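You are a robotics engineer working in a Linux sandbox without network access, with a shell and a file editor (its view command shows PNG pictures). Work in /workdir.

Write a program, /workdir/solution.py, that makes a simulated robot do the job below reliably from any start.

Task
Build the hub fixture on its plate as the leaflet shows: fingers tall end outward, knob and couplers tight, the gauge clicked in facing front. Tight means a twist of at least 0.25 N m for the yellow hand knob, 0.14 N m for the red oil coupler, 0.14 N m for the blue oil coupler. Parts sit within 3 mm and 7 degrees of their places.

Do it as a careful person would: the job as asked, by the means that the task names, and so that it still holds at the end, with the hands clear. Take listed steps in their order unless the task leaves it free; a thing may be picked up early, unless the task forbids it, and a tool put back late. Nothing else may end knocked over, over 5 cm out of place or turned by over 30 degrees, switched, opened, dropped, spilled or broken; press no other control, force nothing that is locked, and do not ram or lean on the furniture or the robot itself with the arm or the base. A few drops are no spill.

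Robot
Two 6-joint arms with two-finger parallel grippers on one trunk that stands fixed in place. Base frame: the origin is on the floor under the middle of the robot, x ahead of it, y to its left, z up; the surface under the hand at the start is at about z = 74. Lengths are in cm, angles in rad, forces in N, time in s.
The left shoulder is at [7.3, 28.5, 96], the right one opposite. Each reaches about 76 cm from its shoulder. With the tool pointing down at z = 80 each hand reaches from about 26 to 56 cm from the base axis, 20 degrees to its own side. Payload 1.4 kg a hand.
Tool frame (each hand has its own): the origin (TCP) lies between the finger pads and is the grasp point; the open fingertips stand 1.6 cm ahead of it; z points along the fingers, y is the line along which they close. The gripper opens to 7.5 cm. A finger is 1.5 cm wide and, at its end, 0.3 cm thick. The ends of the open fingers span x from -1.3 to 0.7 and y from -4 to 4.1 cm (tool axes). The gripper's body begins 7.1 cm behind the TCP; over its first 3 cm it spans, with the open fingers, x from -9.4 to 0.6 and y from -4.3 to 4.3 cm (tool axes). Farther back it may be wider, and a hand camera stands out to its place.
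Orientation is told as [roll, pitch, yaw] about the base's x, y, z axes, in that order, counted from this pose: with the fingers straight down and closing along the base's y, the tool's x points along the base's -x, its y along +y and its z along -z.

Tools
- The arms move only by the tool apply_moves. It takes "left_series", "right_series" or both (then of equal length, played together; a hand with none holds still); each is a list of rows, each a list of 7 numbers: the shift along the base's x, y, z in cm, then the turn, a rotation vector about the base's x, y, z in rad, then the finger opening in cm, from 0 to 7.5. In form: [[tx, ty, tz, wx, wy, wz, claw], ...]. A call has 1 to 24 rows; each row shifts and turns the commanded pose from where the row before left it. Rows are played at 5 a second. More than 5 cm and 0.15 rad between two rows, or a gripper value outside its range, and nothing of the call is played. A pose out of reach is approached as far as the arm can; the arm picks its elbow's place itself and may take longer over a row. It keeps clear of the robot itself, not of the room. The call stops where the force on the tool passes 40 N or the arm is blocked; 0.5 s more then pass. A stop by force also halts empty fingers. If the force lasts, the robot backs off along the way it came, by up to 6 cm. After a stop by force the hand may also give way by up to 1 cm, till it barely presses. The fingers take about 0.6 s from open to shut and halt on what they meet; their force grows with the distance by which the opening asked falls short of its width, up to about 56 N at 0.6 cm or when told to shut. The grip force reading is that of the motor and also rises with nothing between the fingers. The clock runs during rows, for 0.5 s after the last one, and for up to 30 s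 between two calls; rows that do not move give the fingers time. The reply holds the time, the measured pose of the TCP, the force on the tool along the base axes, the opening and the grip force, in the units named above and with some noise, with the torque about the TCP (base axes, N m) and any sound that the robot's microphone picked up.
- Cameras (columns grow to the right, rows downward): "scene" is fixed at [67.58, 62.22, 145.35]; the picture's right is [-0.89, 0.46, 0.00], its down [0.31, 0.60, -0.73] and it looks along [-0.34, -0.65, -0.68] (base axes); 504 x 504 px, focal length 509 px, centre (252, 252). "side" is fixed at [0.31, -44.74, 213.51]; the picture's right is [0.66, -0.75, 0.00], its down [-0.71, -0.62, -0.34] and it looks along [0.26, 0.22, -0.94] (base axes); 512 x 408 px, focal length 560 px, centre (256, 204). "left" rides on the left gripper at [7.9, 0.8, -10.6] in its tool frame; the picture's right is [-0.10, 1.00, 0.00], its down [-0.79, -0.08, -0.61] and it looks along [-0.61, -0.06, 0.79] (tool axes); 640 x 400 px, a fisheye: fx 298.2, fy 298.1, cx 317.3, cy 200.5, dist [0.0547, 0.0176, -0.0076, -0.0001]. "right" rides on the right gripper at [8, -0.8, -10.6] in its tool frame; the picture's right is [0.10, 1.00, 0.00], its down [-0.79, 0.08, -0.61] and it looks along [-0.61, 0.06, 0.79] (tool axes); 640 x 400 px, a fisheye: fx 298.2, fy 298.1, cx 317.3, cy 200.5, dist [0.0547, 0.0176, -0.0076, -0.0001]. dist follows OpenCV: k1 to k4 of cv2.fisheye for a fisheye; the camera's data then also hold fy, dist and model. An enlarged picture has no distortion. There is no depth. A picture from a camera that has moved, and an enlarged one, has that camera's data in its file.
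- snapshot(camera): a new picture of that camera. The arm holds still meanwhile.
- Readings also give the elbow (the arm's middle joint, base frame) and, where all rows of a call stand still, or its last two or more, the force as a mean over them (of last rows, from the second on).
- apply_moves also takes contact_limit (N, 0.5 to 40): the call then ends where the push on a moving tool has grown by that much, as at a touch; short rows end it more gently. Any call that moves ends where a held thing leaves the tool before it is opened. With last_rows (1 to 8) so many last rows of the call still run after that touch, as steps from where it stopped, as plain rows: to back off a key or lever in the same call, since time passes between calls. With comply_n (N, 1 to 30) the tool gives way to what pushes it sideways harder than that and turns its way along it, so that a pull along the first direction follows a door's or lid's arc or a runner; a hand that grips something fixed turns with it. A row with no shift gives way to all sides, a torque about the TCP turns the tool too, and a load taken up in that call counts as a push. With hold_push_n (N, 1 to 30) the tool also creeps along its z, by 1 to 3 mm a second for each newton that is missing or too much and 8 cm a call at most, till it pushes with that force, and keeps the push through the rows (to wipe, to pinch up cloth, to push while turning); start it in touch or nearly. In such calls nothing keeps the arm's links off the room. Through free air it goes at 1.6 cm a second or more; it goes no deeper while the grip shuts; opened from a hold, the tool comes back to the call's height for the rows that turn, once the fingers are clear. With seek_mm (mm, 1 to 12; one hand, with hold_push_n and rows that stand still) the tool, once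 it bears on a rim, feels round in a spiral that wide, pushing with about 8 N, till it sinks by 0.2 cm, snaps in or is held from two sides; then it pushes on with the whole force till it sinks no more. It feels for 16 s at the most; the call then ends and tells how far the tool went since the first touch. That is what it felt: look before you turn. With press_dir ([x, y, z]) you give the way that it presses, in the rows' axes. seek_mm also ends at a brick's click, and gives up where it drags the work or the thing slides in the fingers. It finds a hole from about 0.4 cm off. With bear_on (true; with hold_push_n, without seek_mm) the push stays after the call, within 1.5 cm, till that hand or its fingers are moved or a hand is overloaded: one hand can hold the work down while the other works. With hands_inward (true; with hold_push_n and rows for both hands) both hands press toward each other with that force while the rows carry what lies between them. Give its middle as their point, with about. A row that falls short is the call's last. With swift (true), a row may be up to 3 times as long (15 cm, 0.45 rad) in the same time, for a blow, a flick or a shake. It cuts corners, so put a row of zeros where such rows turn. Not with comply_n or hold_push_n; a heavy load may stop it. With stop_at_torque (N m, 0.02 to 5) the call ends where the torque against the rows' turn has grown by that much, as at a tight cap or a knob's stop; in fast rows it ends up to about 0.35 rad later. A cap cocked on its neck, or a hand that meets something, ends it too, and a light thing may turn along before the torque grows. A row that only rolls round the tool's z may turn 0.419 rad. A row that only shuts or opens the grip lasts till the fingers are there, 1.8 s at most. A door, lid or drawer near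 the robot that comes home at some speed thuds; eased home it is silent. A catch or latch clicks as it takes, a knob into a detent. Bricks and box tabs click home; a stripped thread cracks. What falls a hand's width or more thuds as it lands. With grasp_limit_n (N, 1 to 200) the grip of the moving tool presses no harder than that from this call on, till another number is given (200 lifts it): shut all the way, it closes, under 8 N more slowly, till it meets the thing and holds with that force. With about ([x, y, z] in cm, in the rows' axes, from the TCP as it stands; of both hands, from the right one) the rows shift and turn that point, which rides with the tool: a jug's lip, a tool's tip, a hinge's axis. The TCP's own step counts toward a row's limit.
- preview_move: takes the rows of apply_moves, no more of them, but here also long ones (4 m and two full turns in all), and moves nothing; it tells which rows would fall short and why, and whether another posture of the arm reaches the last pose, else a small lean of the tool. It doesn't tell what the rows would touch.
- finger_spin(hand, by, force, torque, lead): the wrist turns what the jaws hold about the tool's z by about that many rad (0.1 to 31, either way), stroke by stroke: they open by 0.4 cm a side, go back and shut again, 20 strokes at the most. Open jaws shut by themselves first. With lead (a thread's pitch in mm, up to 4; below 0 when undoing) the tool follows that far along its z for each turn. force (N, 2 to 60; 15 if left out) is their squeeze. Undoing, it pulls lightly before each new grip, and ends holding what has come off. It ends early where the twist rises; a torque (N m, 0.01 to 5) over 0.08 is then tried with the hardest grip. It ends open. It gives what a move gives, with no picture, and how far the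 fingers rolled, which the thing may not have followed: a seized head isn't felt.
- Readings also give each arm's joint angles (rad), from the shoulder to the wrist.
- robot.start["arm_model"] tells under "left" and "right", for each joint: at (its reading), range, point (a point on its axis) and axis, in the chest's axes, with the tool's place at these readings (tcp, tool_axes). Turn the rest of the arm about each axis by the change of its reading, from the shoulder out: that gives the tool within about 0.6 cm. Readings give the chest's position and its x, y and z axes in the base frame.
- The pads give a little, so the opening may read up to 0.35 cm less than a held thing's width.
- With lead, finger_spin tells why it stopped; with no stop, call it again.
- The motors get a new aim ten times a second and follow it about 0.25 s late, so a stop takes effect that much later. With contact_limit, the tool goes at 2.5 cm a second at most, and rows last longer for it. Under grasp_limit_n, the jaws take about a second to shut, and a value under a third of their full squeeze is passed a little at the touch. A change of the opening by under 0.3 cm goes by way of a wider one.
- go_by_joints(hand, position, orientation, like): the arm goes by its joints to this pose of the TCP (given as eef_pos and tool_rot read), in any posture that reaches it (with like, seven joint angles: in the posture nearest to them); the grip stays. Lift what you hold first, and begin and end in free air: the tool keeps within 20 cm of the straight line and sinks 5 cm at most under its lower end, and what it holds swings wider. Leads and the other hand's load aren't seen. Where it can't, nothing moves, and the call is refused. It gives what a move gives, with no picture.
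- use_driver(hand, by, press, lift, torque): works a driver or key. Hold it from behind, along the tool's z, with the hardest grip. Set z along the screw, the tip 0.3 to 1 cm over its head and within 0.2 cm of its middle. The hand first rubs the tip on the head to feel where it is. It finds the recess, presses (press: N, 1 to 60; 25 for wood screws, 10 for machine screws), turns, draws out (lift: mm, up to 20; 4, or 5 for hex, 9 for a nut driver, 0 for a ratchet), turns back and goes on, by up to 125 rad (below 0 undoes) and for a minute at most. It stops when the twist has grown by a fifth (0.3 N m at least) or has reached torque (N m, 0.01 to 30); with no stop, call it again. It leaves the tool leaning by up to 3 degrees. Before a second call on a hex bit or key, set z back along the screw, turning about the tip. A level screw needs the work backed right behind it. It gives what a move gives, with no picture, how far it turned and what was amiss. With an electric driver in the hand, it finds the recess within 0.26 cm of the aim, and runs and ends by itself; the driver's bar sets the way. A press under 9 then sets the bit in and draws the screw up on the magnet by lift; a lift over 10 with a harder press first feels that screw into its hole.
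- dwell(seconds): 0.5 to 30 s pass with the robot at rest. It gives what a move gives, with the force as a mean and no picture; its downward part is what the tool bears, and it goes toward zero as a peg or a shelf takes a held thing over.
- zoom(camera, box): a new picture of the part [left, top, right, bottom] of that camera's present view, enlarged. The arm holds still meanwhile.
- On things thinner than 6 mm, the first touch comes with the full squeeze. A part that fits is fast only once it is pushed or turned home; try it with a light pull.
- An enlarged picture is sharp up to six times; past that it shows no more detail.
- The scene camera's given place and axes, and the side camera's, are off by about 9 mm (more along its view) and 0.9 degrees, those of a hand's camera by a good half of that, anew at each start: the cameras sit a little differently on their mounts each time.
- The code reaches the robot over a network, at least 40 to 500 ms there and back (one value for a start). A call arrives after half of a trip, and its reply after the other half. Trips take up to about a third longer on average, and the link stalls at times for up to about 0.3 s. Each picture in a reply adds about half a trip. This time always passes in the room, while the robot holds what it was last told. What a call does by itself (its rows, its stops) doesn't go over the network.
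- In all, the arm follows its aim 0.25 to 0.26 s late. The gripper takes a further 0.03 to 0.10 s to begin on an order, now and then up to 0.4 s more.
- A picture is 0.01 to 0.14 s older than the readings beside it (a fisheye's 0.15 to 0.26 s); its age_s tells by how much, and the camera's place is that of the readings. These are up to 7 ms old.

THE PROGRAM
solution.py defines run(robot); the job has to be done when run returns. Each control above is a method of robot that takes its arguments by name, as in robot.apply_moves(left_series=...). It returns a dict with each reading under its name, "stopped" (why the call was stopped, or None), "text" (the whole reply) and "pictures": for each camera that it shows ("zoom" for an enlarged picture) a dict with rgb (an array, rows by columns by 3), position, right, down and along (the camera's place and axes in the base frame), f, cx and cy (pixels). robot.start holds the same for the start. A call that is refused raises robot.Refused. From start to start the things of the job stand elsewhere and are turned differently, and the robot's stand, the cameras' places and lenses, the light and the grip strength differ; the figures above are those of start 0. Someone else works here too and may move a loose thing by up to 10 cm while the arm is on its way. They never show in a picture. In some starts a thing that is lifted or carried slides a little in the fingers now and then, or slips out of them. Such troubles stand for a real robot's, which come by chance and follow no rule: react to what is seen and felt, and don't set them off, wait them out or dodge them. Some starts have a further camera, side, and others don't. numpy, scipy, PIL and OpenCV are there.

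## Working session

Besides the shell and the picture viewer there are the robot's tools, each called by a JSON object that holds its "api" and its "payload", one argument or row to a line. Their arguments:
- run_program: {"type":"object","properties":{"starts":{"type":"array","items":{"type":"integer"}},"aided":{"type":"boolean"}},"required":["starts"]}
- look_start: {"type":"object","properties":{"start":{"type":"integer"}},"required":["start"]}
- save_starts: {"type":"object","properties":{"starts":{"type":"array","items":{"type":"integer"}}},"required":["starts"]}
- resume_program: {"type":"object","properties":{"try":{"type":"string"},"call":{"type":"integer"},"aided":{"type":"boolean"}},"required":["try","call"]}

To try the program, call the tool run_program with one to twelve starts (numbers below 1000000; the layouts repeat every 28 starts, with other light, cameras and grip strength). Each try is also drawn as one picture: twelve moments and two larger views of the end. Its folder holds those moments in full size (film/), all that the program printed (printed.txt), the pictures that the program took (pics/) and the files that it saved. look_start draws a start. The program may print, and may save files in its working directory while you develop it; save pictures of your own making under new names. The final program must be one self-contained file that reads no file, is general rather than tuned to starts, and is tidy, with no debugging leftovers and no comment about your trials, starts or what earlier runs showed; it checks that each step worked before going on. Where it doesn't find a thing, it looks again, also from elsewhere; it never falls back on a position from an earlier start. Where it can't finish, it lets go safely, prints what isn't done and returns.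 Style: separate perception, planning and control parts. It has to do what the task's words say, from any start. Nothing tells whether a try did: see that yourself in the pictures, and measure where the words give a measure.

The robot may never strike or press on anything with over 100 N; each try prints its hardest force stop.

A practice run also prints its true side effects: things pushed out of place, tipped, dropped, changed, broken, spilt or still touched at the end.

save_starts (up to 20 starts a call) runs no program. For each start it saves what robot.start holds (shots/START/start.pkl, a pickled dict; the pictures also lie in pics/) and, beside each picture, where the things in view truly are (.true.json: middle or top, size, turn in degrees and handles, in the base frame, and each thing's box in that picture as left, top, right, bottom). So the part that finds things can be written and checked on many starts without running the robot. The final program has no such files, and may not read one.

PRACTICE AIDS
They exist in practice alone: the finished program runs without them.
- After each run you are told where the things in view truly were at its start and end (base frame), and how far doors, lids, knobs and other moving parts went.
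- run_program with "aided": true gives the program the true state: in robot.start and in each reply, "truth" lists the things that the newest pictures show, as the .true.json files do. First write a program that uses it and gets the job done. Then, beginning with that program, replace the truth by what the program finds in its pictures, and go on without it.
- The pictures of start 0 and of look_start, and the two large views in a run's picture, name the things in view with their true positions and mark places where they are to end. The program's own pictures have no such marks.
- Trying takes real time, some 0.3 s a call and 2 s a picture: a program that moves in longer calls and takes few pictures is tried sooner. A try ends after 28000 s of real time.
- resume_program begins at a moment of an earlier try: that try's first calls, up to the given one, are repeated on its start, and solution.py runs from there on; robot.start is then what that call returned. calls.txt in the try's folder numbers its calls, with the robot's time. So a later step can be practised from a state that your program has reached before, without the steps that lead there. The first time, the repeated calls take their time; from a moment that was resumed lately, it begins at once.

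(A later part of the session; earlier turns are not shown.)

```bash
cd /workdir && cat src/a_geometry.py src/b_models.py
```

```text
import collections
import contextlib
import functools
import itertools
import math

import cv2
import numpy as np
from scipy import ndimage
from scipy.spatial import ConvexHull
from scipy.spatial.transform import Rotation

# =============================================================================
# Geometry (lengths in cm, angles in rad, poses as 4 x 4 matrices)
# =============================================================================

UP = np.array([0.0, 0.0, 1.0])
DEG = math.pi / 180


def pose(position=(0, 0, 0), rotation=None):
    out = np.eye(4)
    out[:3, 3] = position
    if rotation is not None:
        out[:3, :3] = rotation
    return out


def inverse(frame):
    return pose(-frame[:3, :3].T @ frame[:3, 3], frame[:3, :3].T)


def carry(frame, points):
    return np.asarray(points, float) @ frame[:3, :3].T + frame[:3, 3]


def turn(vector):
    return cv2.Rodrigues(np.asarray(vector, float).reshape(3, 1))[0]


def turn_vector(rotation):
    return Rotation.from_matrix(rotation).as_rotvec()


def about_x(angle):
    cos, sin = math.cos(angle), math.sin(angle)
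    return np.array([(1, 0, 0), (0, cos, -sin), (0, sin, cos)])


def about_y(angle):
    cos, sin = math.cos(angle), math.sin(angle)
    return np.array([(cos, 0, sin), (0, 1, 0), (-sin, 0, cos)])


def about_z(angle):
    cos, sin = math.cos(angle), math.sin(angle)
    return np.array([(cos, -sin, 0), (sin, cos, 0), (0, 0, 1)])


def upright(x, y, z, yaw=0.0):
    return pose((x, y, z), about_z(yaw))


def yaw_of(frame):
    return math.atan2(frame[1, 0] - frame[0, 1], frame[0, 0] + frame[1, 1])


def lean_of(frame):
    return math.acos(np.clip(frame[2, 2], -1, 1))


def wrap(angle, period=2 * math.pi):
    return (angle + period / 2) % period - period / 2


def unit(vector):
    return vector / np.maximum(np.linalg.norm(vector, axis=-1, keepdims=True), 1e-12)


def twist(step):
    return pose(step[:3], turn(step[3:]))


def twist_of(frame):
    return np.r_[frame[:3, 3], turn_vector(frame[:3, :3])]


def blend(first, second, share):
    swing = turn_vector(second[:3, :3] @ first[:3, :3].T)
    return pose(first[:3, 3] + share * (second[:3, 3] - first[:3, 3]),
                turn(share * swing) @ first[:3, :3])


def turned(frame, rotation, pivot):
    return pose(pivot + rotation @ (frame[:3, 3] - pivot), rotation @ frame[:3, :3])


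def shifted(frame, offset):
    return pose(frame[:3, 3] + offset, frame[:3, :3])


def outside_box(columns, low, high):
    """How far each point, given as a column, lies outside a box."""
    return np.maximum(low[:, None] - columns, columns - high[:, None]).max(axis=0)


class Solid:
    """A convex body, given by its corners."""

    def __init__(self, corners):
        self.corners = np.asarray(corners, float)
        hull = ConvexHull(self.corners)
        planes = np.unique(hull.equations.round(5), axis=0)
        self.normals, self.offsets, self.facets = planes[:, :3], planes[:, 3], self.corners[hull.simplices]
        self.low, self.high, self.volume = self.corners.min(axis=0), self.corners.max(axis=0), hull.volume

    @property
    def centroid(self):
        inner = self.corners.mean(axis=0)
        volumes = np.abs(np.linalg.det(self.facets - inner))
        return np.average((self.facets.sum(axis=1) + inner) / 4, axis=0, weights=volumes)

    def skin(self, spacing):
        """Points all over the surface."""
        count = math.ceil(np.ptp(self.corners, axis=0).max() / spacing)
        shares = np.array([(a, b, count - a - b) for a in range(count + 1) for b in range(count + 1 - a)]) / count
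        points = np.vstack([self.corners, (shares @ self.facets).reshape(-1, 3)])
        return points[np.unique(np.round(points / (0.8 * spacing)), axis=0, return_index=True)[1]]

    def outline(self):
        """The corners and, on a large body, points between them."""
        size = (self.high - self.low).max()
        return self.corners if size < 5 else self.skin(size / 8)

    def distance(self, points):
        """A lower bound of the distance of each point, negative inside."""
        return (self.normals @ points.T + self.offsets[:, None]).max(axis=0)

    def hides(self, eye, points, margin):
        """Which points lie behind the body, grown by the margin, as seen from the eye."""
        height = (self.normals @ eye + self.offsets - margin)[:, None]
        slope = self.normals @ (points - eye).T
        if ((height > 0) & (height + slope > 0)).all(axis=1).any():
            return np.zeros(len(points), bool)
        with np.errstate(divide="ignore", invalid="ignore"):
            share = -height / slope
        enter = np.where(slope < 0, share, 0).max(axis=0)
        leave = np.where(slope >= 0, share, 1).min(axis=0)
        return np.maximum(enter, 0) < np.minimum(leave, 1)


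class Shape:
    """The visible edges of a thing and the convex bodies that it is made of."""

    def __init__(self, spacing):
        self.spacing = spacing
        self.points, self.tangents = np.zeros((0, 3)), np.zeros((0, 3))
        self.walls, self.solids = [], []

    def count(self, length):
        return max(2, round(length / self.spacing))

    def line(self, start, end):
        start, end = np.asarray(start, float), np.asarray(end, float)
        count = self.count(np.linalg.norm(end - start))
        shares = (np.arange(count)[:, None] + 1) / (count + 1)
        self.points = np.vstack([self.points, start + shares * (end - start)])
        self.tangents = np.vstack([self.tangents, np.tile(unit(end - start), (count, 1))])
        return self

    def loop(self, corners):
        for start, end in zip(corners, np.roll(corners, 1, axis=0)):
            self.line(start, end)
        return self

    def ring(self, radius, z, frame=np.eye(4)):
        angles = np.linspace(0, 2 * math.pi, max(14, self.count(6.3 * radius)), endpoint=False)
        cos, sin = np.cos(angles), np.sin(angles)
        self.points = np.vstack([self.points, carry(frame, np.c_[radius * cos, radius * sin, z + 0 * cos])])
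        self.tangents = np.vstack([self.tangents, np.c_[-sin, cos, 0 * cos] @ frame[:3, :3].T])
        return self

    def prism(self, first, second):
        first, second = np.asarray(first, float), np.asarray(second, float)
        self.loop(first).loop(second)
        for start, end in zip(first, second):
            self.line(start, end)
        self.solids.append(Solid(np.vstack([first, second])))
        return self

    def box(self, x0, x1, y0, y1, z0, z1):
        outline = [(x0, y0), (x1, y0), (x1, y1), (x0, y1)]
        return self.prism([(x, y, z0) for x, y in outline], [(x, y, z1) for x, y in outline])

    def lathe(self, *profile, frame=np.eye(4), rims=True, walls=True):
        """A convex round body about the z axis of the frame, from (radius, z) pairs going upward."""
        angles = np.linspace(0, 2 * math.pi, 24, endpoint=False)
        self.solids.append(Solid(carry(frame, [(radius * math.cos(angle), radius * math.sin(angle), z)
                                               for radius, z in profile for angle in angles])))
        for (low_radius, low), (high_radius, high) in zip(profile, profile[1:]):
            if walls and high - low > 0.3:
                count = self.count(high - low)
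                shares = (np.arange(count) + 1) / (count + 1)
                self.walls.append((frame, low_radius + shares * (high_radius - low_radius),
                                   low + shares * (high - low), (high_radius - low_radius) / (high - low)))
        for radius, z in profile if rims else ():
            self.ring(radius, z, frame)
        return self

    def add(self, shape, frame):
        """Take in another shape that stands in this frame."""
        self.points = np.vstack([self.points, carry(frame, shape.points)])
        self.tangents = np.vstack([self.tangents, shape.tangents @ frame[:3, :3].T])
        self.walls += [(frame @ wall[0], *wall[1:]) for wall in shape.walls]
        self.solids += [Solid(carry(frame, solid.corners)) for solid in shape.solids]
        return self

    def edges(self, eye):
        """Points and directions of the edges and outlines, and which of them the eye sees."""
        points, tangents = [self.points], [self.tangents]
        for frame, radii, heights, taper in self.walls:
            x, y, z = carry(inverse(frame), eye)
            touch = (radii[0] + taper * (z - heights[0])) / max(math.hypot(x, y), 1e-6)
            for sign in (1, -1):
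                angle = math.atan2(y, x) + sign * math.acos(min(1.0, max(-1.0, touch)))
                cos, sin = math.cos(angle), math.sin(angle)
                inward = 1.0 if abs(touch) < 1 else 0.5
                points.append(carry(frame, np.c_[inward * radii * cos, inward * radii * sin, heights]))
                tangents.append(np.tile(frame[:3, :3] @ unit(np.array([taper * cos, taper * sin, 1])), (len(radii), 1)))
        points, tangents = np.vstack(points), np.vstack(tangents)
        return points, tangents, ~self.hides(eye, points, -0.012)

    def hides(self, eye, points, margin):
        hidden = np.zeros(len(points), bool)
        for solid in self.solids:
            hidden |= solid.hides(eye, points, margin)
        return hidden

    def room(self, columns, wanted, enough):
        """The least distance that is left beyond what each point (a column) wants, or enough if that is less."""
        for solid in self.solids:
            near = outside_box(columns, solid.low, solid.high) < wanted + enough
            if near.any():
                enough = min(enough, (solid.distance(columns[:, near].T) - wanted[near]).min())
        return enough

    def corners(self):
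        return np.vstack([solid.corners for solid in self.solids])


# =============================================================================
# Models: the hand, the bench, the fixture and its parts
# =============================================================================

TABLE_Z, STAND_EDGE = 74.0, 16.0
OPEN = 7.5
PLATE_THICKNESS, MANIFOLD_HEIGHT, STUD_HEIGHT, RACK_HEIGHT = 2.0, 2.5, 9.4, 2.0
DISC_HEIGHT, BOSS_HEIGHT, POCKET_DEPTH, POCKET_MIDDLE = 1.6, 3.2, 1.0, 4.59
DOWEL_HOLES = [(2.105, -5.081), (-2.105, 5.081)]
PIN_HOLES = [(5.081, 2.105), (-5.081, -2.105)]
PORTS = {"red coupler": (-5.8, -14.5), "blue coupler": (0.0, -14.5), "gauge": (5.8, -14.5)}
RACK_SEATS = {"red coupler": 6.1, "blue coupler": 0.0, "gauge": -6.1}


def finger_outline(gap):
    """The edges of both of the gripper's fingers that stand out in the hand's camera."""
    shape = Shape(0.17)
    for sign in (1, -1):
        tip, knee, root, inner_tip, heel, back = (np.array([x, sign * (y + gap / 2), z]) for x, y, z in (
            (0.532, 0.268, 1.642), (0.508, 0.78, -1.127), (0.573, 2.46, -5.267),
            (0.321, 0.015, 1.806), (-1.29, -0.021, 0.844), (-4.426, 0.18, -2.721)))
        for start, end in ((tip, knee), (knee, root), (inner_tip, heel), (heel, back), (tip, inner_tip)):
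            shape.line(0.92 * start + 0.08 * end, 0.08 * start + 0.92 * end)
    return shape


@functools.lru_cache(maxsize=96)
def hand_shape(gap):
    """Fingers, gripper body and wrist in the tool frame."""
    shape = Shape(1.0)
    sections = [(1.8, 0.1, 0.5, 0.27), (0.84, -1.3, 0.55, 0.43), (-1.13, -3.05, 0.55, 0.8),
                (-2.72, -4.45, 0.57, 1.45), (-4.9, -7.4, 0.6, 2.35), (-5.6, -9.4, 0.6, 2.5), (-7.1, -9.4, 0.6, 2.5)]
    for sign in (1, -1):
        loops = [[(back, sign * gap / 2, z), (front, sign * gap / 2, z), (front, sign * (gap / 2 + thick), z),
                  (back, sign * (gap / 2 + thick), z)] for z, back, front, thick in sections]
        for lower, upper in zip(loops, loops[1:]):
            shape.prism(lower, upper)
    shape.box(-9.4, 0.6, -4.3, 4.3, -8.7, -6.9).box(-9.0, -4.4, -3.5, 3.5, -11.3, -8.7)
    return shape.lathe((3.0, -19.0), (3.0, -8.7), frame=pose((-4.4, 0, 0)))


@functools.lru_cache(maxsize=64)
def hand_skin(gap):
    """Points on the hand and its camera, and the room that each of them should keep."""
    side = [(8.75, -9.8), (10.3, -11.8), (8.45, -13.2), (6.95, -11.2)]
    camera = Shape(1.0).prism(*([(x, y, z) for x, z in side] for y in (-2.1, 2.1))).box(-1.5, 7.5, -1.3, 1.3, -12.4, -11.2)
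    points = np.vstack([solid.skin(0.35 if solid.corners[:, 2].min() > -3 else 0.8)
                        for solid in hand_shape(gap).solids + camera.solids])
    if gap <= 1.5:
        points = np.vstack([points, points[np.abs(points[:, 1] - gap / 2) < 0.01] * (1, 0, 1)])
    return points, np.interp(np.linalg.norm(points, axis=1), (2.5, 7, 14), (0.1, 0.3, 0.7))


def plate_shape():
    """The origin is the foot of the stud, x points away from the robot."""
    shape = Shape(0.4).box(-8.5, 8.5, -17, 9, -PLATE_THICKNESS, 0).box(-8, 8, -16.5, -12.5, 0, MANIFOLD_HEIGHT)
    shape.lathe((0.493, 0), (0.493, STUD_HEIGHT), rims=False).ring(0.395, STUD_HEIGHT)
    for x, y in DOWEL_HOLES:
        shape.ring(0.64, 0, upright(x, y, 0))
    for x, y in itertools.product((-7.3, 7.3), (-10, 7.8)):
        shape.ring(0.215, 0.125, upright(x, y, 0))
    for name, (x, y) in PORTS.items():
        for radius in (0.51,) if name == "gauge" else (0.52, 1.5, 1.82):
            shape.ring(radius, MANIFOLD_HEIGHT, upright(x, y, 0))
    return shape


def rack_shape(half_width, half_length, height, screws, holes=()):
    shape = Shape(0.4).box(-half_width, half_width, -half_length, half_length, 0, height)
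    for sign in (1, -1):
        shape.ring(0.215, height + 0.12, upright(0, sign * screws, 0))
        for y in holes:
            shape.ring(0.54, height, upright(0, sign * y, 0))
    return shape


def bar_shape(section, half_length):
    """A long bar along y, in pieces that stay convex in a fisheye's picture."""
    shape, cuts = Shape(5.0), np.linspace(-half_length, half_length, math.ceil(half_length / 7) + 1)
    for ends in zip(cuts, cuts[1:]):
        shape.prism(*([(x, y, z) for x, z in section] for y in ends))
    return shape


def stand_shape():
    """The robot's own beam with the two shoulders on it, in the base frame."""
    shape = bar_shape([(-20, 80.5), (STAND_EDGE, 80.5), (STAND_EDGE, 86), (-20, 86)], 42.5)
    for y in (-30, 30):
        shape.lathe((5.8, 86), (5.8, 104), frame=pose((6, y, 0)))
    return shape


def leaflet_shape(half_width):
    """The origin is the middle of its front edge."""
    return bar_shape([(0, 0), (13.5, 26.5), (19, 0)], half_width)


def body_shape():
    shape = Shape(0.25).lathe((6.71, 0), (6.8, 0.09), (6.8, DISC_HEIGHT - 0.09), (6.71, DISC_HEIGHT))
    shape.lathe((2.4, DISC_HEIGHT), (2.4, BOSS_HEIGHT - 0.08), (2.32, BOSS_HEIGHT)).ring(1.54, BOSS_HEIGHT)
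    for index in range(8):
        shape.loop(carry(upright(0, 0, DISC_HEIGHT, index * 45 * DEG),
                         [(2.98, -0.625, 0), (6.2, -0.625, 0), (6.2, 0.625, 0), (2.98, 0.625, 0)]))
    for holes, radius in ((DOWEL_HOLES, 0.63), (PIN_HOLES, 0.54)):
        for x, y in holes:
            shape.ring(radius, DISC_HEIGHT, upright(x, y, 0))
    return shape


def finger_shape():
    """The tall end lies toward +x."""
    side = [(-1.55, 0), (1.55, 0), (1.55, 3.4), (0.48, 3.4), (-1.55, 1.52)]
    return Shape(0.14).prism(*([(x, y, z) for x, z in side] for y in (-0.59, 0.59)))


def knob_shape():
    corners = [(radius * math.cos(angle), radius * math.sin(angle)) for lobe in range(8)
               for radius, angle in ((2.075, (45 * lobe - 7.5) * DEG), (2.075, (45 * lobe + 7.5) * DEG),
                                     (1.975, (45 * lobe + 22.5) * DEG))]
    shape = Shape(0.15).lathe((0.9, 0), (0.9, 0.4), rims=False).lathe((1.99, 0.4), (1.99, 1.8), rims=False)
    return shape.ring(0.54, 1.8).loop([(x, y, 0.4) for x, y in corners]).loop([(x, y, 1.8) for x, y in corners])


def coupler_shape():
    """The origin lies under the hexagon; the threaded stem hangs below it."""
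    shape = Shape(0.13).lathe((1.19, 0.85), (1.19, 2.68), (1.09, 2.78)).lathe((0.58, 2.78), (0.58, 3.6))
    return shape.lathe((1.25, 0), (1.25, 0.85), rims=False, walls=False).lathe((0.48, -0.9), (0.48, 0))


def gauge_shape():
    """The origin lies under the brass neck, the dial faces -x."""
    case = pose((0, 0, 4.1), about_y(math.pi / 2))
    shape = Shape(0.18).lathe((2.38, -1.05), (2.48, -0.95), (2.48, 0.9), (2.38, 1.0), frame=case)
    shape.ring(2.19, -1.05, case).ring(0.21, -1.08, case)
    return shape.lathe((0.85, 0), (0.85, 1.8), rims=False).ring(0.85, 0).lathe((0.48, -1.2), (0.48, 0))


ROUND, FULL = 0.0, 2 * math.pi
CLOSINGS = np.array([(0.0, 1.0, 0.0), (1.0, 0.0, 0.0)])


class Kind:
    """A sort of part: its shape, the turn about z after which it is the same again, and how it is held.

    The pads close along its y or, across that, along its x, and find it so wide. Each purchase tells at which x
    they take it when it stands, down to which z they reach, and what that costs.
    """

    def __init__(self, name, shape, colour, period, widths, purchases, force, weight=0.3, flips=False, mirrors=False):
        self.name, self.shape, self.colour, self.period = name, shape, colour, period
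        self.widths, self.purchases, self.force, self.flips, self.mirrors = widths, purchases, force, flips, mirrors
        self.weight, corners = weight, shape.corners
        self.radius, self.height = np.linalg.norm(corners[:, :2], axis=1).max(), corners[:, 2].max()
        self.middle = np.array([0, 0, self.height / 2])
        self.skin = np.vstack([solid.skin(0.8) for solid in shape.solids])
        self.balance = np.average([solid.centroid for solid in shape.solids], axis=0,
                                  weights=[solid.volume for solid in shape.solids])

    def coloured(self, frame):
        """The corners of what shows the part's own colour; polished sides mirror the table instead."""
        corners = carry(frame, self.shape.corners)
        return corners[corners[:, 2] > corners[:, 2].mean()] if self.mirrors else corners

    def tipped(self, across, degrees):
        """The pose on the ground, with the middle over the origin, when it is tipped about a line of closing."""
        tip = turn(degrees * DEG * CLOSINGS[across])
        return pose((*-(tip @ self.middle)[:2], -(self.shape.corners @ tip[2]).min()), tip)

    def basins(self):
        """Each way to rest: the line and the degrees of its tip, and how far it may be off and still sink back."""
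        basins = []
        for across in (0, 1) if self.period == FULL else (0,):
            heights = [carry(self.tipped(across, degrees), self.balance)[2] for degrees in range(360)]
            for degrees in range(-140 if self.period == FULL else 0, 91 if self.flips or self.period == FULL else 181):
                back, forth = (next(step for step in range(360) if heights[(degrees + sign * (step + 1)) % 360]
                                    <= heights[(degrees + sign * step) % 360]) for sign in (-1, 1))
                if back and forth and (back + forth > 20 or not degrees):
                    basins.append((across, degrees, -back, forth))
        return basins

    def rests(self, standing):
        """Poses in which it can stand as it is to be fitted, or else rest otherwise, with its middle over the origin."""
        for across, degrees, _, _ in self.basins:
            if standing == (degrees == 0) and (degrees or not across):
                period = self.period if degrees % 180 == 0 else math.pi if self.flips else FULL
                for yaw in np.arange(0, max(period, 0.01), min(20 * DEG, 0.8 / self.radius)):
                    yield upright(0, 0, 0, yaw) @ self.tipped(across, degrees)

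    def settled(self, frame, level):
        """The rest on this level that is nearest to a pose."""
        rest = max((self.tipped(*basin[:2]) for basin in self.basins), key=lambda rest: rest[2, :3] @ frame[2, :3])
        return upright(*carry(frame, self.middle)[:2], level, yaw_of(frame @ inverse(rest))) @ rest

    @functools.lru_cache(maxsize=None)
    def face(self, across):
        """The points of its middle plane at which it has its full width between the pads."""
        steps = np.arange(-3, 7, 0.125)
        points = np.array([side * CLOSINGS[1 - across] + z * UP for side in steps for z in steps])
        half = (np.ptp(self.shape.corners @ CLOSINGS[across]) / 2 - 0.075) * CLOSINGS[across]
        inside = [np.min([solid.distance(points + sign * half) for solid in self.shape.solids], axis=0) < 0
                  for sign in (1, -1)]
        return points[inside[0] & inside[1]]


DOWEL = Kind("dowel", Shape(0.1).lathe((0.48, 0), (0.6, 0.12), (0.6, 2.68), (0.48, 2.8)),
             "steel", ROUND, (1.2, 1.2), [(0, 1.62, 0), (0, 2.1, 1.2)], 30, flips=True, mirrors=True)
BODY = Kind("body", body_shape(), "steel", math.pi, (4.8, 4.8), [(0, 1.85, 0)], 200, 6.0)
FINGER = Kind("finger", finger_shape(), "mauve", FULL, (1.18, 3.1), [(0.4, 1.35, 0), (0.9, 2.0, 0.35), (1.0, 2.4, 0.7)], 200, 0.7)
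PIN = Kind("pin", Shape(0.12).lathe((0.4, 0), (0.48, 0.08), (0.48, 0.87))
           .lathe((0.6, 0.87), (0.695, 0.97), (0.695, 3.58), (0.575, 3.7)),
           "yellow", ROUND, (1.39, 1.39), [(0, 1.9, 0), (0, 2.6, 0.6)], 30)
SPRING = Kind("spring", Shape(0.1).lathe((0.85, 0), (0.85, 2.2)).ring(0.555, 2.2),
              "red", ROUND, (1.7, 1.7), [(0, 0.65, 0), (0.35, 0.65, 0.8), (-0.35, 0.65, 0.8), (0, 1.15, 1.3)], 30, flips=True)
COLLET = Kind("collet", Shape(0.16).lathe((1.49, 0), (1.49, 0.88)).lathe((2.3, 0.88), (2.3, 3.4)).ring(1.025, 3.4),
              "steel", ROUND, (4.6, 4.6), [(0, 1.7, 0)], 30, 1.5, mirrors=True)
CONE = Kind("cone", Shape(0.15).lathe((0.9, 0), (1.9, 1.15), (1.9, 2.05), (1.4, 2.4)).ring(0.59, 2.4),
            "black", ROUND, (3.8, 3.8), [(0, 1.15, 0)], 25, 0.8, mirrors=True)
KNOB = Kind("knob", knob_shape(), "yellow", 45 * DEG, (4.13, 4.13), [(0, 0.35, 0)], 200)
RED_COUPLER = Kind("red coupler", coupler_shape(), "red", ROUND, (2.5, 2.5), [(0, 0.9, 0)], 200, 0.7)
BLUE_COUPLER = Kind("blue coupler", coupler_shape(), "blue", ROUND, (2.5, 2.5), [(0, 0.9, 0)], 200, 0.7)
GAUGE = Kind("gauge", gauge_shape(), "steel", FULL, (4.96, 2.05), [(0, 3.1, 0)], 200, 1.5)

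PLATE = plate_shape()
RACK = rack_shape(1.6, 9.35, RACK_HEIGHT, 8.2)
SPARE_RACK = rack_shape(1.8, 9.55, 1.5, 8.75, (2.25, 6.75))
LEAFLET = leaflet_shape(20.7)
STAND = stand_shape()
BENCH_PLAN = {"rack": (RACK, -14.85, -25.55), "spare rack": (SPARE_RACK, -15.55, 0.75),
              "leaflet": (leaflet_shape(38), 15, 0)}
TABLE_SPAN = np.array([(-23.4, -68.0), (45.5, 60.5)])


DOWEL_DEPTH, PIN_DEPTH, RECESS_FLOOR = 1.4, 0.9, 2.4
SEATS = {
    DOWEL: [pose((x, y, -DOWEL_DEPTH)) for x, y in DOWEL_HOLES],
    BODY: [pose()],
    FINGER: [upright(0, 0, DISC_HEIGHT - POCKET_DEPTH, index * 45 * DEG) @ pose((POCKET_MIDDLE, 0, 0))
             for index in (0, 1, 7, 2, 6, 3, 5, 4)],
    PIN: [pose((x, y, DISC_HEIGHT - PIN_DEPTH)) for x, y in PIN_HOLES],
    SPRING: [pose((0, 0, RECESS_FLOOR))],
    COLLET: [pose((0, 0, RECESS_FLOOR))],
    CONE: [pose((0, 0, 4.7))],
    KNOB: [pose((0, 0, 7.1))],
    **{kind: [pose((*PORTS[kind.name], MANIFOLD_HEIGHT))] for kind in (RED_COUPLER, BLUE_COUPLER, GAUGE)}}
RIMS = {DOWEL: [DOWEL_DEPTH], BODY: [STUD_HEIGHT, 2.8 - DOWEL_DEPTH], FINGER: [POCKET_DEPTH], PIN: [PIN_DEPTH],
        SPRING: [STUD_HEIGHT - RECESS_FLOOR], COLLET: [STUD_HEIGHT - RECESS_FLOOR, SPRING.height, BOSS_HEIGHT - RECESS_FLOOR],
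        CONE: [STUD_HEIGHT - 4.7], KNOB: [STUD_HEIGHT - 7.1], RED_COUPLER: [0.9], BLUE_COUPLER: [0.9], GAUGE: [1.2]}
TIGHT, PITCH = {KNOB: 0.25, RED_COUPLER: 0.14, BLUE_COUPLER: 0.14}, 0.15
FASTENED = [*TIGHT, GAUGE]
COUNTS = {kind: len(seats) for kind, seats in SEATS.items()}
```

```bash
cd /workdir && cat src/c_linkage.py src/d_edges.py
```

```text
# =============================================================================
# The arm's linkage, and what its readings leave out
# =============================================================================

TOOL_DOWN = np.diag([-1.0, 1.0, -1.0])
UPPER_ARM, FOREARM, FOREARM_BEND = 26.4, math.hypot(24.5, 6), math.atan2(6, 24.5)
WRIST_LINK, WRIST_TO_TCP = 7.42, np.array([4.4, 0.0, 16.61])
JOINT_LOW = np.array([-2.0, -1.53, FOREARM_BEND + 0.25, -1.535, 0.04, -2.059])
JOINT_HIGH = np.array([2.2, 2.05, 2.9, 1.535, 3.10, 2.059])
JOINT_STIFFNESS = np.array([80.0, 80.0, 80.0, 10.0, 10.0, 10.0])
JOINT_MIDDLE = np.array([0.03, 0.55, 1.63, 0.96, 1.57, 0.05])

OFFSETS, GAINS, PLAY, FOOT, MOUNT = slice(0, 6), slice(6, 12), slice(12, 14), slice(14, 20), slice(20, 26)
ERROR_SPREAD = np.r_[0.015, 0.01, 0.015, 0.06, 0.04, 0.05, [0.008] * 6, 0.003, 0.003,
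                     0.2, 0.2, 0.2, 0.005, 0.008, 0.001, 0.5, 0.5, 0.7, [0.008] * 3]
UNEXPLAINED = np.array([0.05] * 3 + [0.002] * 3)


class Linkage:
    """Maps joint readings to the pose that the robot tells, and to the pose that the tool truly has.

    However crooked the wrist is, the readings are trimmed so that the TCP is about right in the middle of its range.
    The more they are trimmed, the less straight the elbow may be for them to be trusted.
    """

    def __init__(self, side, told_mount):
        self.mirror = 1.0 if side == "right" else -1.0
        self.shoulder = np.array([6.0, -30.0 * self.mirror, 96.0])
        self.told_mount = told_mount
        self.mount_information, self.mount_seen = np.zeros((6, 6)), np.zeros(6)
        self.adopt(np.zeros(len(ERROR_SPREAD)))

    def adopt(self, errors):
        self.errors = errors
        self.mount = self.told_mount @ twist(errors[MOUNT])
        self.trim = (self.told_pose(JOINT_MIDDLE) - self.told_pose(JOINT_MIDDLE + errors[OFFSETS]))[:3, 3]
        self.foot = turned(pose(self.trim + errors[FOOT][:3]), turn(errors[FOOT][3:]), self.told_pose(JOINT_MIDDLE)[:3, 3])
        self.unfoot = inverse(self.foot)
        self.straightest = FOREARM_BEND + 0.42 * math.sqrt(np.linalg.norm(self.trim) if self.trim.any() else 2.4)

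    def told_pose(self, joints):
        upper, fore, link = joints[1], joints[1] + joints[2] - FOREARM_BEND, joints[1:4].sum()
        out = 2 + UPPER_ARM * math.sin(upper) + FOREARM * math.sin(fore) + WRIST_LINK * math.sin(link)
        up = UPPER_ARM * math.cos(upper) + FOREARM * math.cos(fore) + WRIST_LINK * math.cos(link)
        heading = about_z(self.mirror * joints[0])
        rotation = (heading @ about_y(link - math.pi) @ about_x(self.mirror * (math.pi / 2 - joints[4]))
                    @ about_z(-self.mirror * joints[5]) @ TOOL_DOWN)
        return pose(self.shoulder + heading @ (out, 0, up) + rotation @ WRIST_TO_TCP, rotation)

    def told_joints(self, tool):
        """The joints for a told pose; an arm that is too short comes out stretched."""
        x, y, z = tool[:3, 3] - tool[:3, :3] @ WRIST_TO_TCP - self.shoulder
        heading = math.atan2(y, x)
        wrist = about_z(-heading) @ tool[:3, :3] @ TOOL_DOWN
        pitch, roll = math.atan2(wrist[0, 2], wrist[2, 2]), math.asin(min(1, max(-1, -wrist[1, 2])))
        out, up = math.hypot(x, y) - 2 + WRIST_LINK * math.sin(pitch), z + WRIST_LINK * math.cos(pitch)
        fold = (out * out + up * up - UPPER_ARM ** 2 - FOREARM ** 2) / (2 * UPPER_ARM * FOREARM)
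        fold = math.acos(min(1, max(-1, fold)))
        upper = math.atan2(out, up) - math.atan2(FOREARM * math.sin(fold), UPPER_ARM + FOREARM * math.cos(fold))
        elbow = fold + FOREARM_BEND
        return np.array([self.mirror * heading, upper, elbow, pitch + math.pi - upper - elbow,
                         math.pi / 2 - self.mirror * roll, -self.mirror * math.atan2(wrist[1, 0], wrist[1, 1])])

    def limbs(self, joints):
        """Middles of balls of about 5 cm radius that hold the forearm and the wrist."""
        upper, fore, link = (np.array([math.sin(angle), 0, math.cos(angle)])
                             for angle in (joints[1], joints[1] + joints[2] - FOREARM_BEND, joints[1:4].sum()))
        balls = [UPPER_ARM * upper + share / 3 * FOREARM * fore for share in range(4)]
        balls += [balls[3] + WRIST_LINK * link + back * np.array([-link[2], 0, link[0]]) for back in (0, 5)]
        return self.shoulder + (np.array(balls) + (2, 0, 0)) @ about_z(self.mirror * joints[0]).T

    def give(self, joints, point, force):
        """How far the joint commands must lead for a point of the tool to exert a force (N)."""
        here = carry(self.told_pose(joints), point)
        levers = np.array([carry(self.told_pose(joints + step), point) - here for step in 1e-4 * np.eye(6)]) / 1e-2
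        return levers @ force / JOINT_STIFFNESS

    def _slack(self, joints):
        """How far each joint truly stands from its reading; the wrist's play follows the hand's weight."""
        pitch, roll = joints[1:4].sum() - math.pi, joints[4] - math.pi / 2
        loads = np.array([math.sin(pitch), math.sin(roll) * math.cos(pitch)])
        slack = self.errors[OFFSETS] + self.errors[GAINS] * (joints - JOINT_MIDDLE)
        slack[3:5] += self.errors[PLAY] * np.tanh(loads / 0.05)
        return slack

    def tool(self, joints):
        return self.foot @ self.told_pose(joints + self._slack(joints))

    def camera(self, joints):
        return self.tool(joints) @ self.mount

    def joints(self, tool):
        """The readings at which the tool truly has this pose."""
        true = self.told_joints(self.unfoot @ tool)
        return true - self._slack(true - self._slack(true - self.errors[OFFSETS]))

    def margin(self, joints):
        """How far the nearest joint is from its end. The trim brings the wrist's pitch nearer to it than it reads."""
        upper = about_z(self.mirror * joints[0]) @ (math.sin(joints[1]), 0, math.cos(joints[1]))
        pitch = joints[3] + self.trim @ upper / (FOREARM * max(0.25, math.sin(joints[2] - FOREARM_BEND)))
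        return min((joints - JOINT_LOW).min(), (JOINT_HIGH - joints).min(), JOINT_HIGH[3] - pitch)


class Sighting:
    """The plate's pose in a hand camera's frame, with the joint readings at that moment."""

    def __init__(self, linkage, joints, local, information):
        self.linkage, self.joints, self.local = linkage, joints, local
        doubt = np.linalg.inv(information + 1e-3 * np.eye(6)) + np.diag(UNEXPLAINED ** 2)
        self.weight = np.linalg.cholesky(np.linalg.inv(doubt)).T

    def miss(self, plate):
        return self.weight @ twist_of(inverse(self.linkage.camera(self.joints) @ self.local) @ plate)


def calibrate(linkages, sightings, plate, rounds=3):
    """Adjust the linkages' errors and the plate's place until all sightings agree; gives the plate."""
    size, nudge = len(ERROR_SPREAD), 1e-5
    for _ in range(rounds):
        normal, pull = 1e-3 * np.eye(len(linkages) * size + 3), np.zeros(len(linkages) * size + 3)
        for index, linkage in enumerate(linkages):
            own, errors = np.arange(index * size, (index + 1) * size), linkage.errors
            normal[own, own] += ERROR_SPREAD ** -2
            pull[own] -= errors / ERROR_SPREAD ** 2
            normal[np.ix_(own[MOUNT], own[MOUNT])] += linkage.mount_information
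            pull[own[MOUNT]] += linkage.mount_information @ (linkage.mount_seen - errors[MOUNT])
            seen = [sighting for sighting in sightings if sighting.linkage is linkage]
            if not seen:
                continue
            misses = np.array([sighting.miss(plate) for sighting in seen])
            columns = []
            for step in nudge * np.eye(size + 3):
                linkage.adopt(errors + step[:size])
                moved = plate @ upright(step[-3], step[-2], 0, step[-1])
                columns.append((np.array([sighting.miss(moved) for sighting in seen]) - misses).ravel() / nudge)
            linkage.adopt(errors)
            squares = (misses ** 2).sum(axis=1)
            weights = np.repeat(1 / (1 + squares / max(12, 2 * np.median(squares))), 6)
            slopes, used = np.array(columns), np.r_[own, -3, -2, -1]
            normal[np.ix_(used, used)] += (slopes * weights) @ slopes.T
            pull[used] -= (slopes * weights) @ misses.ravel()
        step = np.linalg.solve(normal, pull)
        for index, linkage in enumerate(linkages):
            linkage.adopt(linkage.errors + step[index * size:(index + 1) * size])
        plate = plate @ upright(step[-3], step[-2], 0, step[-1])
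    return plate


# =============================================================================
# Perception: pictures and the fitting of shapes to their edges
# =============================================================================

class View:
    """One picture with its lens and the camera's pose in the room."""

    def __init__(self, picture, frame=None):
        self.rgb = np.ascontiguousarray(picture["rgb"])
        self.height, self.width = self.rgb.shape[:2]
        self.focal = np.array([picture["f"], picture.get("fy", picture["f"])])
        self.centre = np.array([picture["cx"], picture["cy"]]) - 0.5
        self.distortion = picture.get("dist")
        self.given = pose(picture["position"], Rotation.from_matrix(np.column_stack(
            [picture["right"], picture["down"], picture["along"]])).as_matrix())
        self.frame = self.given if frame is None else frame
        self.linkage, self.joints, self.gap, self.screens, self.table_hues = None, None, OPEN, [], None
        self.forget()

    def forget(self):
        """Drop what can be worked out from the picture again."""
        self._tone, self._hues, self._grains = None, None, {}

    def shrink(self, share):
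        """Make the picture smaller, to this share of its width."""
        size = np.round(np.array([self.width, self.height]) * share).astype(int)
        shares = size / (self.width, self.height)
        self.rgb = cv2.resize(self.rgb, size.tolist(), interpolation=cv2.INTER_AREA)
        self.focal, self.centre = self.focal * shares, (self.centre + 0.5) * shares - 0.5
        self.width, self.height = size.tolist()
        self.forget()

    @property
    def tone(self):
        if self._tone is None:
            self._tone = cv2.GaussianBlur(np.log(self.rgb.astype(np.float32) + 24), (0, 0), 0.8)
        return self._tone

    @property
    def hues(self):
        """Green over red, blue over green, and brightness, each as a logarithm."""
        if self._hues is None:
            red, green, blue = cv2.split(cv2.GaussianBlur(np.log(self.rgb.astype(np.float32) + 4), (0, 0), 0.8))
            self._hues = np.stack([green - red, blue - green, green])
        return self._hues

    def paint(self, colour):
        """How surely each pixel has this colour, judged against the light that the teal table shows."""
        green, blue, bright = self.hues + (np.float32((0.42, 0.04, 0)) - self.table_hues)[:, None, None]
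        margins = {
            "table": lambda: [(0.14 - np.abs(green - 0.42)) / 0.06, (0.1 - np.abs(blue - 0.04)) / 0.04],
            "steel": lambda: [(0.29 - green) / 0.14, (green + 0.04) / 0.04, (blue + 0.02) / 0.04, (bright + 1.2) / 0.3],
            "mauve": lambda: [(0.28 - green) / 0.12, (green + 0.4) / 0.1, (blue - 0.065) / 0.03],
            "pink": lambda: [(-0.02 - green) / 0.04, (green + 0.3) / 0.1, (blue - 0.07) / 0.03],
            "black": lambda: [(0.3 - green) / 0.1, (green + 0.3) / 0.1, (0.1 - blue) / 0.04, (-0.7 - bright) / 0.3],
            "yellow": lambda: [(-0.3 - blue) / 0.15, (green + 0.7) / 0.1],
            "red": lambda: [(-0.4 - green) / 0.2, (blue + 0.3) / 0.1],
            "blue": lambda: [(green - 0.6) / 0.2, (blue - 0.25) / 0.1]}[colour]()
        margin = functools.reduce(np.minimum, margins)
        return np.clip(0.5 + (np.maximum(margin, (-0.9 - bright) / 0.3) if colour == "mauve" else margin), 0, 1)

    def cover(self, things, margin):
        """A mask of the hand and of these shapes in their frames, grown by so many pixels."""
        mask, to_camera = np.zeros((self.height, self.width), np.uint8), inverse(self.frame)
        for shape, frame in self.screens + [(shape, to_camera @ frame) for shape, frame in things]:
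            for solid in shape.solids:
                points = carry(frame, solid.outline)
                points = points[points[:, 2] > 0.15 * np.linalg.norm(points, axis=1)]
                if len(points) > 2:
                    cv2.fillConvexPoly(mask, cv2.convexHull(self.pixels(points).round().astype(np.int32)), 1)
        return cv2.dilate(mask, cv2.getStructuringElement(cv2.MORPH_ELLIPSE, (2 * margin + 1,) * 2)) > 0

    def scale_at(self, point):
        """Pixels per centimetre."""
        return self.focal[0] / np.linalg.norm(point - self.frame[:3, 3])

    def locate(self):
        """Take a hand camera's pose, and the hand's place in its picture, from the arm's calibration."""
        self.frame = self.linkage.camera(self.joints)
        self.screens = [(hand_shape(round(self.gap, 1)), inverse(self.linkage.mount))]

    def _bend(self, angle):
        k, square = self.distortion, angle * angle
        return angle * (1 + square * (k[0] + square * (k[1] + square * (k[2] + square * k[3]))))

    def pixels(self, points):
        """Where points given in the camera's own frame appear."""
        flat = points[..., :2]
        if self.distortion is None:
            return flat / np.maximum(points[..., 2:], 1e-3) * self.focal + self.centre
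        radius = np.maximum(np.linalg.norm(flat, axis=-1, keepdims=True), 1e-9)
        angle = np.minimum(np.arctan2(radius, points[..., 2:]), 1.4)
        return flat / radius * self._bend(angle) * self.focal + self.centre

    def project(self, points):
        return self.pixels(carry(inverse(self.frame), points))

    def rays(self, pixels):
        flat = (np.asarray(pixels, float) - self.centre) / self.focal
        if self.distortion is None:
            local = unit(np.concatenate([flat, np.ones_like(flat[..., :1])], axis=-1))
        else:
            radius = np.maximum(np.linalg.norm(flat, axis=-1, keepdims=True), 1e-9)
            angles = np.linspace(0, 1.4, 300)
            angle = np.interp(radius, self._bend(angles), angles)
            local = np.concatenate([flat / radius * np.sin(angle), np.cos(angle)], axis=-1)
        return local @ self.frame[:3, :3].T

    def on_level(self, pixels, z):
        """The points at height z that the pixels show."""
        rays, eye = self.rays(pixels), self.frame[:3, 3]
        return eye + rays * (z - eye[2]) / np.minimum(rays[..., 2:], -0.02)

    def inside(self, pixels, border=3):
        within = ((pixels >= border) & (pixels < np.array([self.width, self.height]) - border)).all(axis=-1)
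        if self.distortion is not None:
            within &= np.linalg.norm((pixels - self.centre) / self.focal, axis=-1) < 1.15
        return within

    def screened(self, points, others=(), margin=0.12):
        """Which points (camera frame) lie behind the hand or behind the other things."""
        hidden = np.zeros(len(points), bool)
        to_camera = inverse(self.frame)
        for shape, frame in self.screens + [(shape, to_camera @ frame) for shape, frame in others]:
            back = inverse(frame)
            hidden |= shape.hides(back[:3, 3], carry(back, points), margin)
        return hidden

    @staticmethod
    def sample(image, pixels):
        pixels = pixels.astype(np.float32)
        return cv2.remap(image, pixels[..., 0], pixels[..., 1], cv2.INTER_LINEAR,
                         borderMode=cv2.BORDER_REPLICATE)

    def grain(self, shrink):
        """Strength and doubled direction of the edges in the picture made smaller by this factor."""
        if shrink not in self._grains:
            small = cv2.resize(self.tone, None, fx=1 / shrink, fy=1 / shrink, interpolation=cv2.INTER_AREA)
            small = cv2.GaussianBlur(small, (0, 0), 0.7)
            x, y = (cv2.Sobel(small, cv2.CV_32F, *order, scale=0.125) for order in ((1, 0), (0, 1)))
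            self._grains[shrink] = cv2.merge([sum(cv2.split(x * x - y * y)), sum(cv2.split(2 * x * y))])
        return self._grains[shrink]

    def crossings(self, pixels, normals, reach, keep=4):
        """Offsets and strengths of the clearest edges that cross each normal."""
        steps = np.arange(-reach - 2, reach + 3.0)
        sideways = normals[:, ::-1] * (1, -1)
        line = pixels[:, None] + steps[None, :, None] * normals[:, None]
        profile = sum(self.sample(self.tone, line + side * sideways[:, None]) for side in (-2, -1, 0, 1, 2)) / 5
        change = np.linalg.norm(profile[:, 2:] - profile[:, :-2], axis=2)
        before, middle, after = change[:, :-2], change[:, 1:-1], change[:, 2:]
        peak = (middle >= before) & (middle > after) & (middle > 0.035)
        offsets = steps[2:-2] + 0.5 * (before - after) / np.minimum(before + after - 2 * middle, -1e-6)
        strengths = np.where(peak, middle, 0)
        best = np.argsort(-strengths, axis=1)[:, :keep]
        return np.take_along_axis(offsets, best, 1), np.take_along_axis(strengths, best, 1)


def seen_edges(view, shape, local, others=()):
    """The visible edge points of a shape that has the pose local in the camera's frame."""
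    points, tangents, seen = shape.edges(inverse(local)[:3, 3])
    placed = carry(local, points)
    pixels = view.pixels(placed)
    along = view.pixels(carry(local, points + 0.01 * tangents)) - pixels
    seen &= view.inside(pixels) & (placed[:, 2] > 1)
    seen[seen] = ~view.screened(placed[seen], others)
    return points[seen], pixels[seen], unit(along[seen])[:, ::-1] * (1, -1), seen


def edge_slopes(view, local, points, normals):
    """Pixels of the points, and how they move along the normals with a twist of the shape."""
    pixels = view.pixels(carry(local, points))
    placed = carry(local, points)
    slide = np.stack([((view.pixels(placed + 0.01 * axis) - pixels) * normals).sum(axis=1) / 0.01
                      for axis in local[:3, :3].T], axis=1)
    return pixels, np.hstack([slide, np.cross(points, slide)])


class Fit:
    """A fitted pose in the room, the share of edges that bear it out, and its information matrix."""

    def __init__(self, frame, support=0.0, count=0, information=None):
        self.frame, self.support, self.count, self.information = frame, support, count, information


def fit_shape(view, shape, guess, spread, reaches=(8, 4, 3), others=(), prior=None):
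    """Move a shape onto the picture's edges; spread tells how far each twist axis may stray from the prior."""
    local = inverse(view.frame) @ guess
    anchor = inverse(view.frame) @ (guess if prior is None else prior)
    stiffness = np.diag(np.asarray(spread, float) ** -2) if np.ndim(spread) == 1 else spread
    for reach in reaches:
        points, origin, normals, _ = seen_edges(view, shape, local, others)
        if len(points) < 8:
            return Fit(guess)
        offsets, strengths = view.crossings(origin, normals, reach)
        clarity = strengths / (strengths + 0.12)
        for width in (0.6 * reach, 0.45 * reach, 0.3 * reach, 0.3 * reach):
            width = max(width, 0.7)
            pixels, slopes = edge_slopes(view, local, points, normals)
            misses = offsets - ((pixels - origin) * normals).sum(axis=1)[:, None]
            votes = clarity * np.exp(-0.5 * (misses / width) ** 2)
            best = votes.argmax(axis=1)[:, None]
            miss, vote = np.take_along_axis(misses, best, 1)[:, 0], np.take_along_axis(votes, best, 1)[:, 0]
            weights = vote / (2.0 * width) ** 2
            information = slopes.T @ (slopes * weights[:, None])
            pull = slopes.T @ (weights * miss) - stiffness @ twist_of(inverse(anchor) @ local)
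            local = local @ twist(np.linalg.solve(information + stiffness, pull))
    return Fit(view.frame @ local, float(np.mean((np.abs(miss) < 1.2) & (vote > 0))), len(points), information)


def filling(view, paint, corners, shifts=np.zeros((1, 2))):
    """For each shift in pixels, the mean paint inside the corners' outline, and that just around it."""
    hull = cv2.convexHull(view.project(corners).astype(np.float32))[:, 0]
    hull = np.vstack([hull, hull[:1]])
    lengths = np.r_[0, np.cumsum(np.linalg.norm(np.diff(hull, axis=0), axis=1))]
    rim = np.stack([np.interp(np.linspace(0, lengths[-1], 24, endpoint=False), lengths, axis) for axis in hull.T], 1)
    middle = rim.mean(axis=0)
    inner = np.vstack([middle + share * (rim[::step] - middle) for share, step in ((0.8, 1), (0.5, 2), (0.2, 6))])
    outer = rim + unit(rim - middle) * max(2.5, 0.2 * view.scale_at(corners[0]))
    return np.array([view.sample(paint, points + shifts[:, None]).mean(axis=1) for points in (inner, outer)])


def slide_shape(view, shape, guess, radius, others=(), level=True, paint=None, coloured=None):
    """Shift a shape, level or across the line of sight, by up to radius to where it suits the picture best."""
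    points, pixels, normals, _ = seen_edges(view, shape, inverse(view.frame) @ guess, others)
    if len(points) < 8:
        return guess, 0.0
    keep = np.linspace(0, len(points) - 1, min(len(points), 130)).astype(int)
    middle = carry(guess, points.mean(axis=0))
    reach = radius * view.scale_at(middle)
    shrink = int(max(1, round(reach / 14)))
    steps = np.arange(-round(reach / shrink), round(reach / shrink) + 1)
    shifts = np.stack(np.meshgrid(steps, steps), axis=-1).reshape(-1, 2)
    shifts = shifts[np.linalg.norm(shifts, axis=1) <= steps[-1] + 0.5]
    grain = view.sample(view.grain(shrink), (pixels[keep] + 0.5) / shrink - 0.5 + shifts[:, None])
    x, y = normals[keep].T.astype(np.float32)
    across = np.sqrt(np.maximum(grain[..., 0] * (x * x - y * y) + grain[..., 1] * (2 * x * y), 0))
    scores = (across / (across + 0.04)).mean(axis=1)
    if paint is not None:
        scores = scores + (0.6, -0.6) @ filling(view, paint, coloured, shrink * shifts)
    target = view.project(middle) + shrink * shifts[scores.argmax()]
    eye = view.frame[:3, 3]
    moved = view.on_level(target, middle[2]) if level else eye + np.linalg.norm(middle - eye) * view.rays(target)
    return shifted(guess, moved - middle), float(scores.max())
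```

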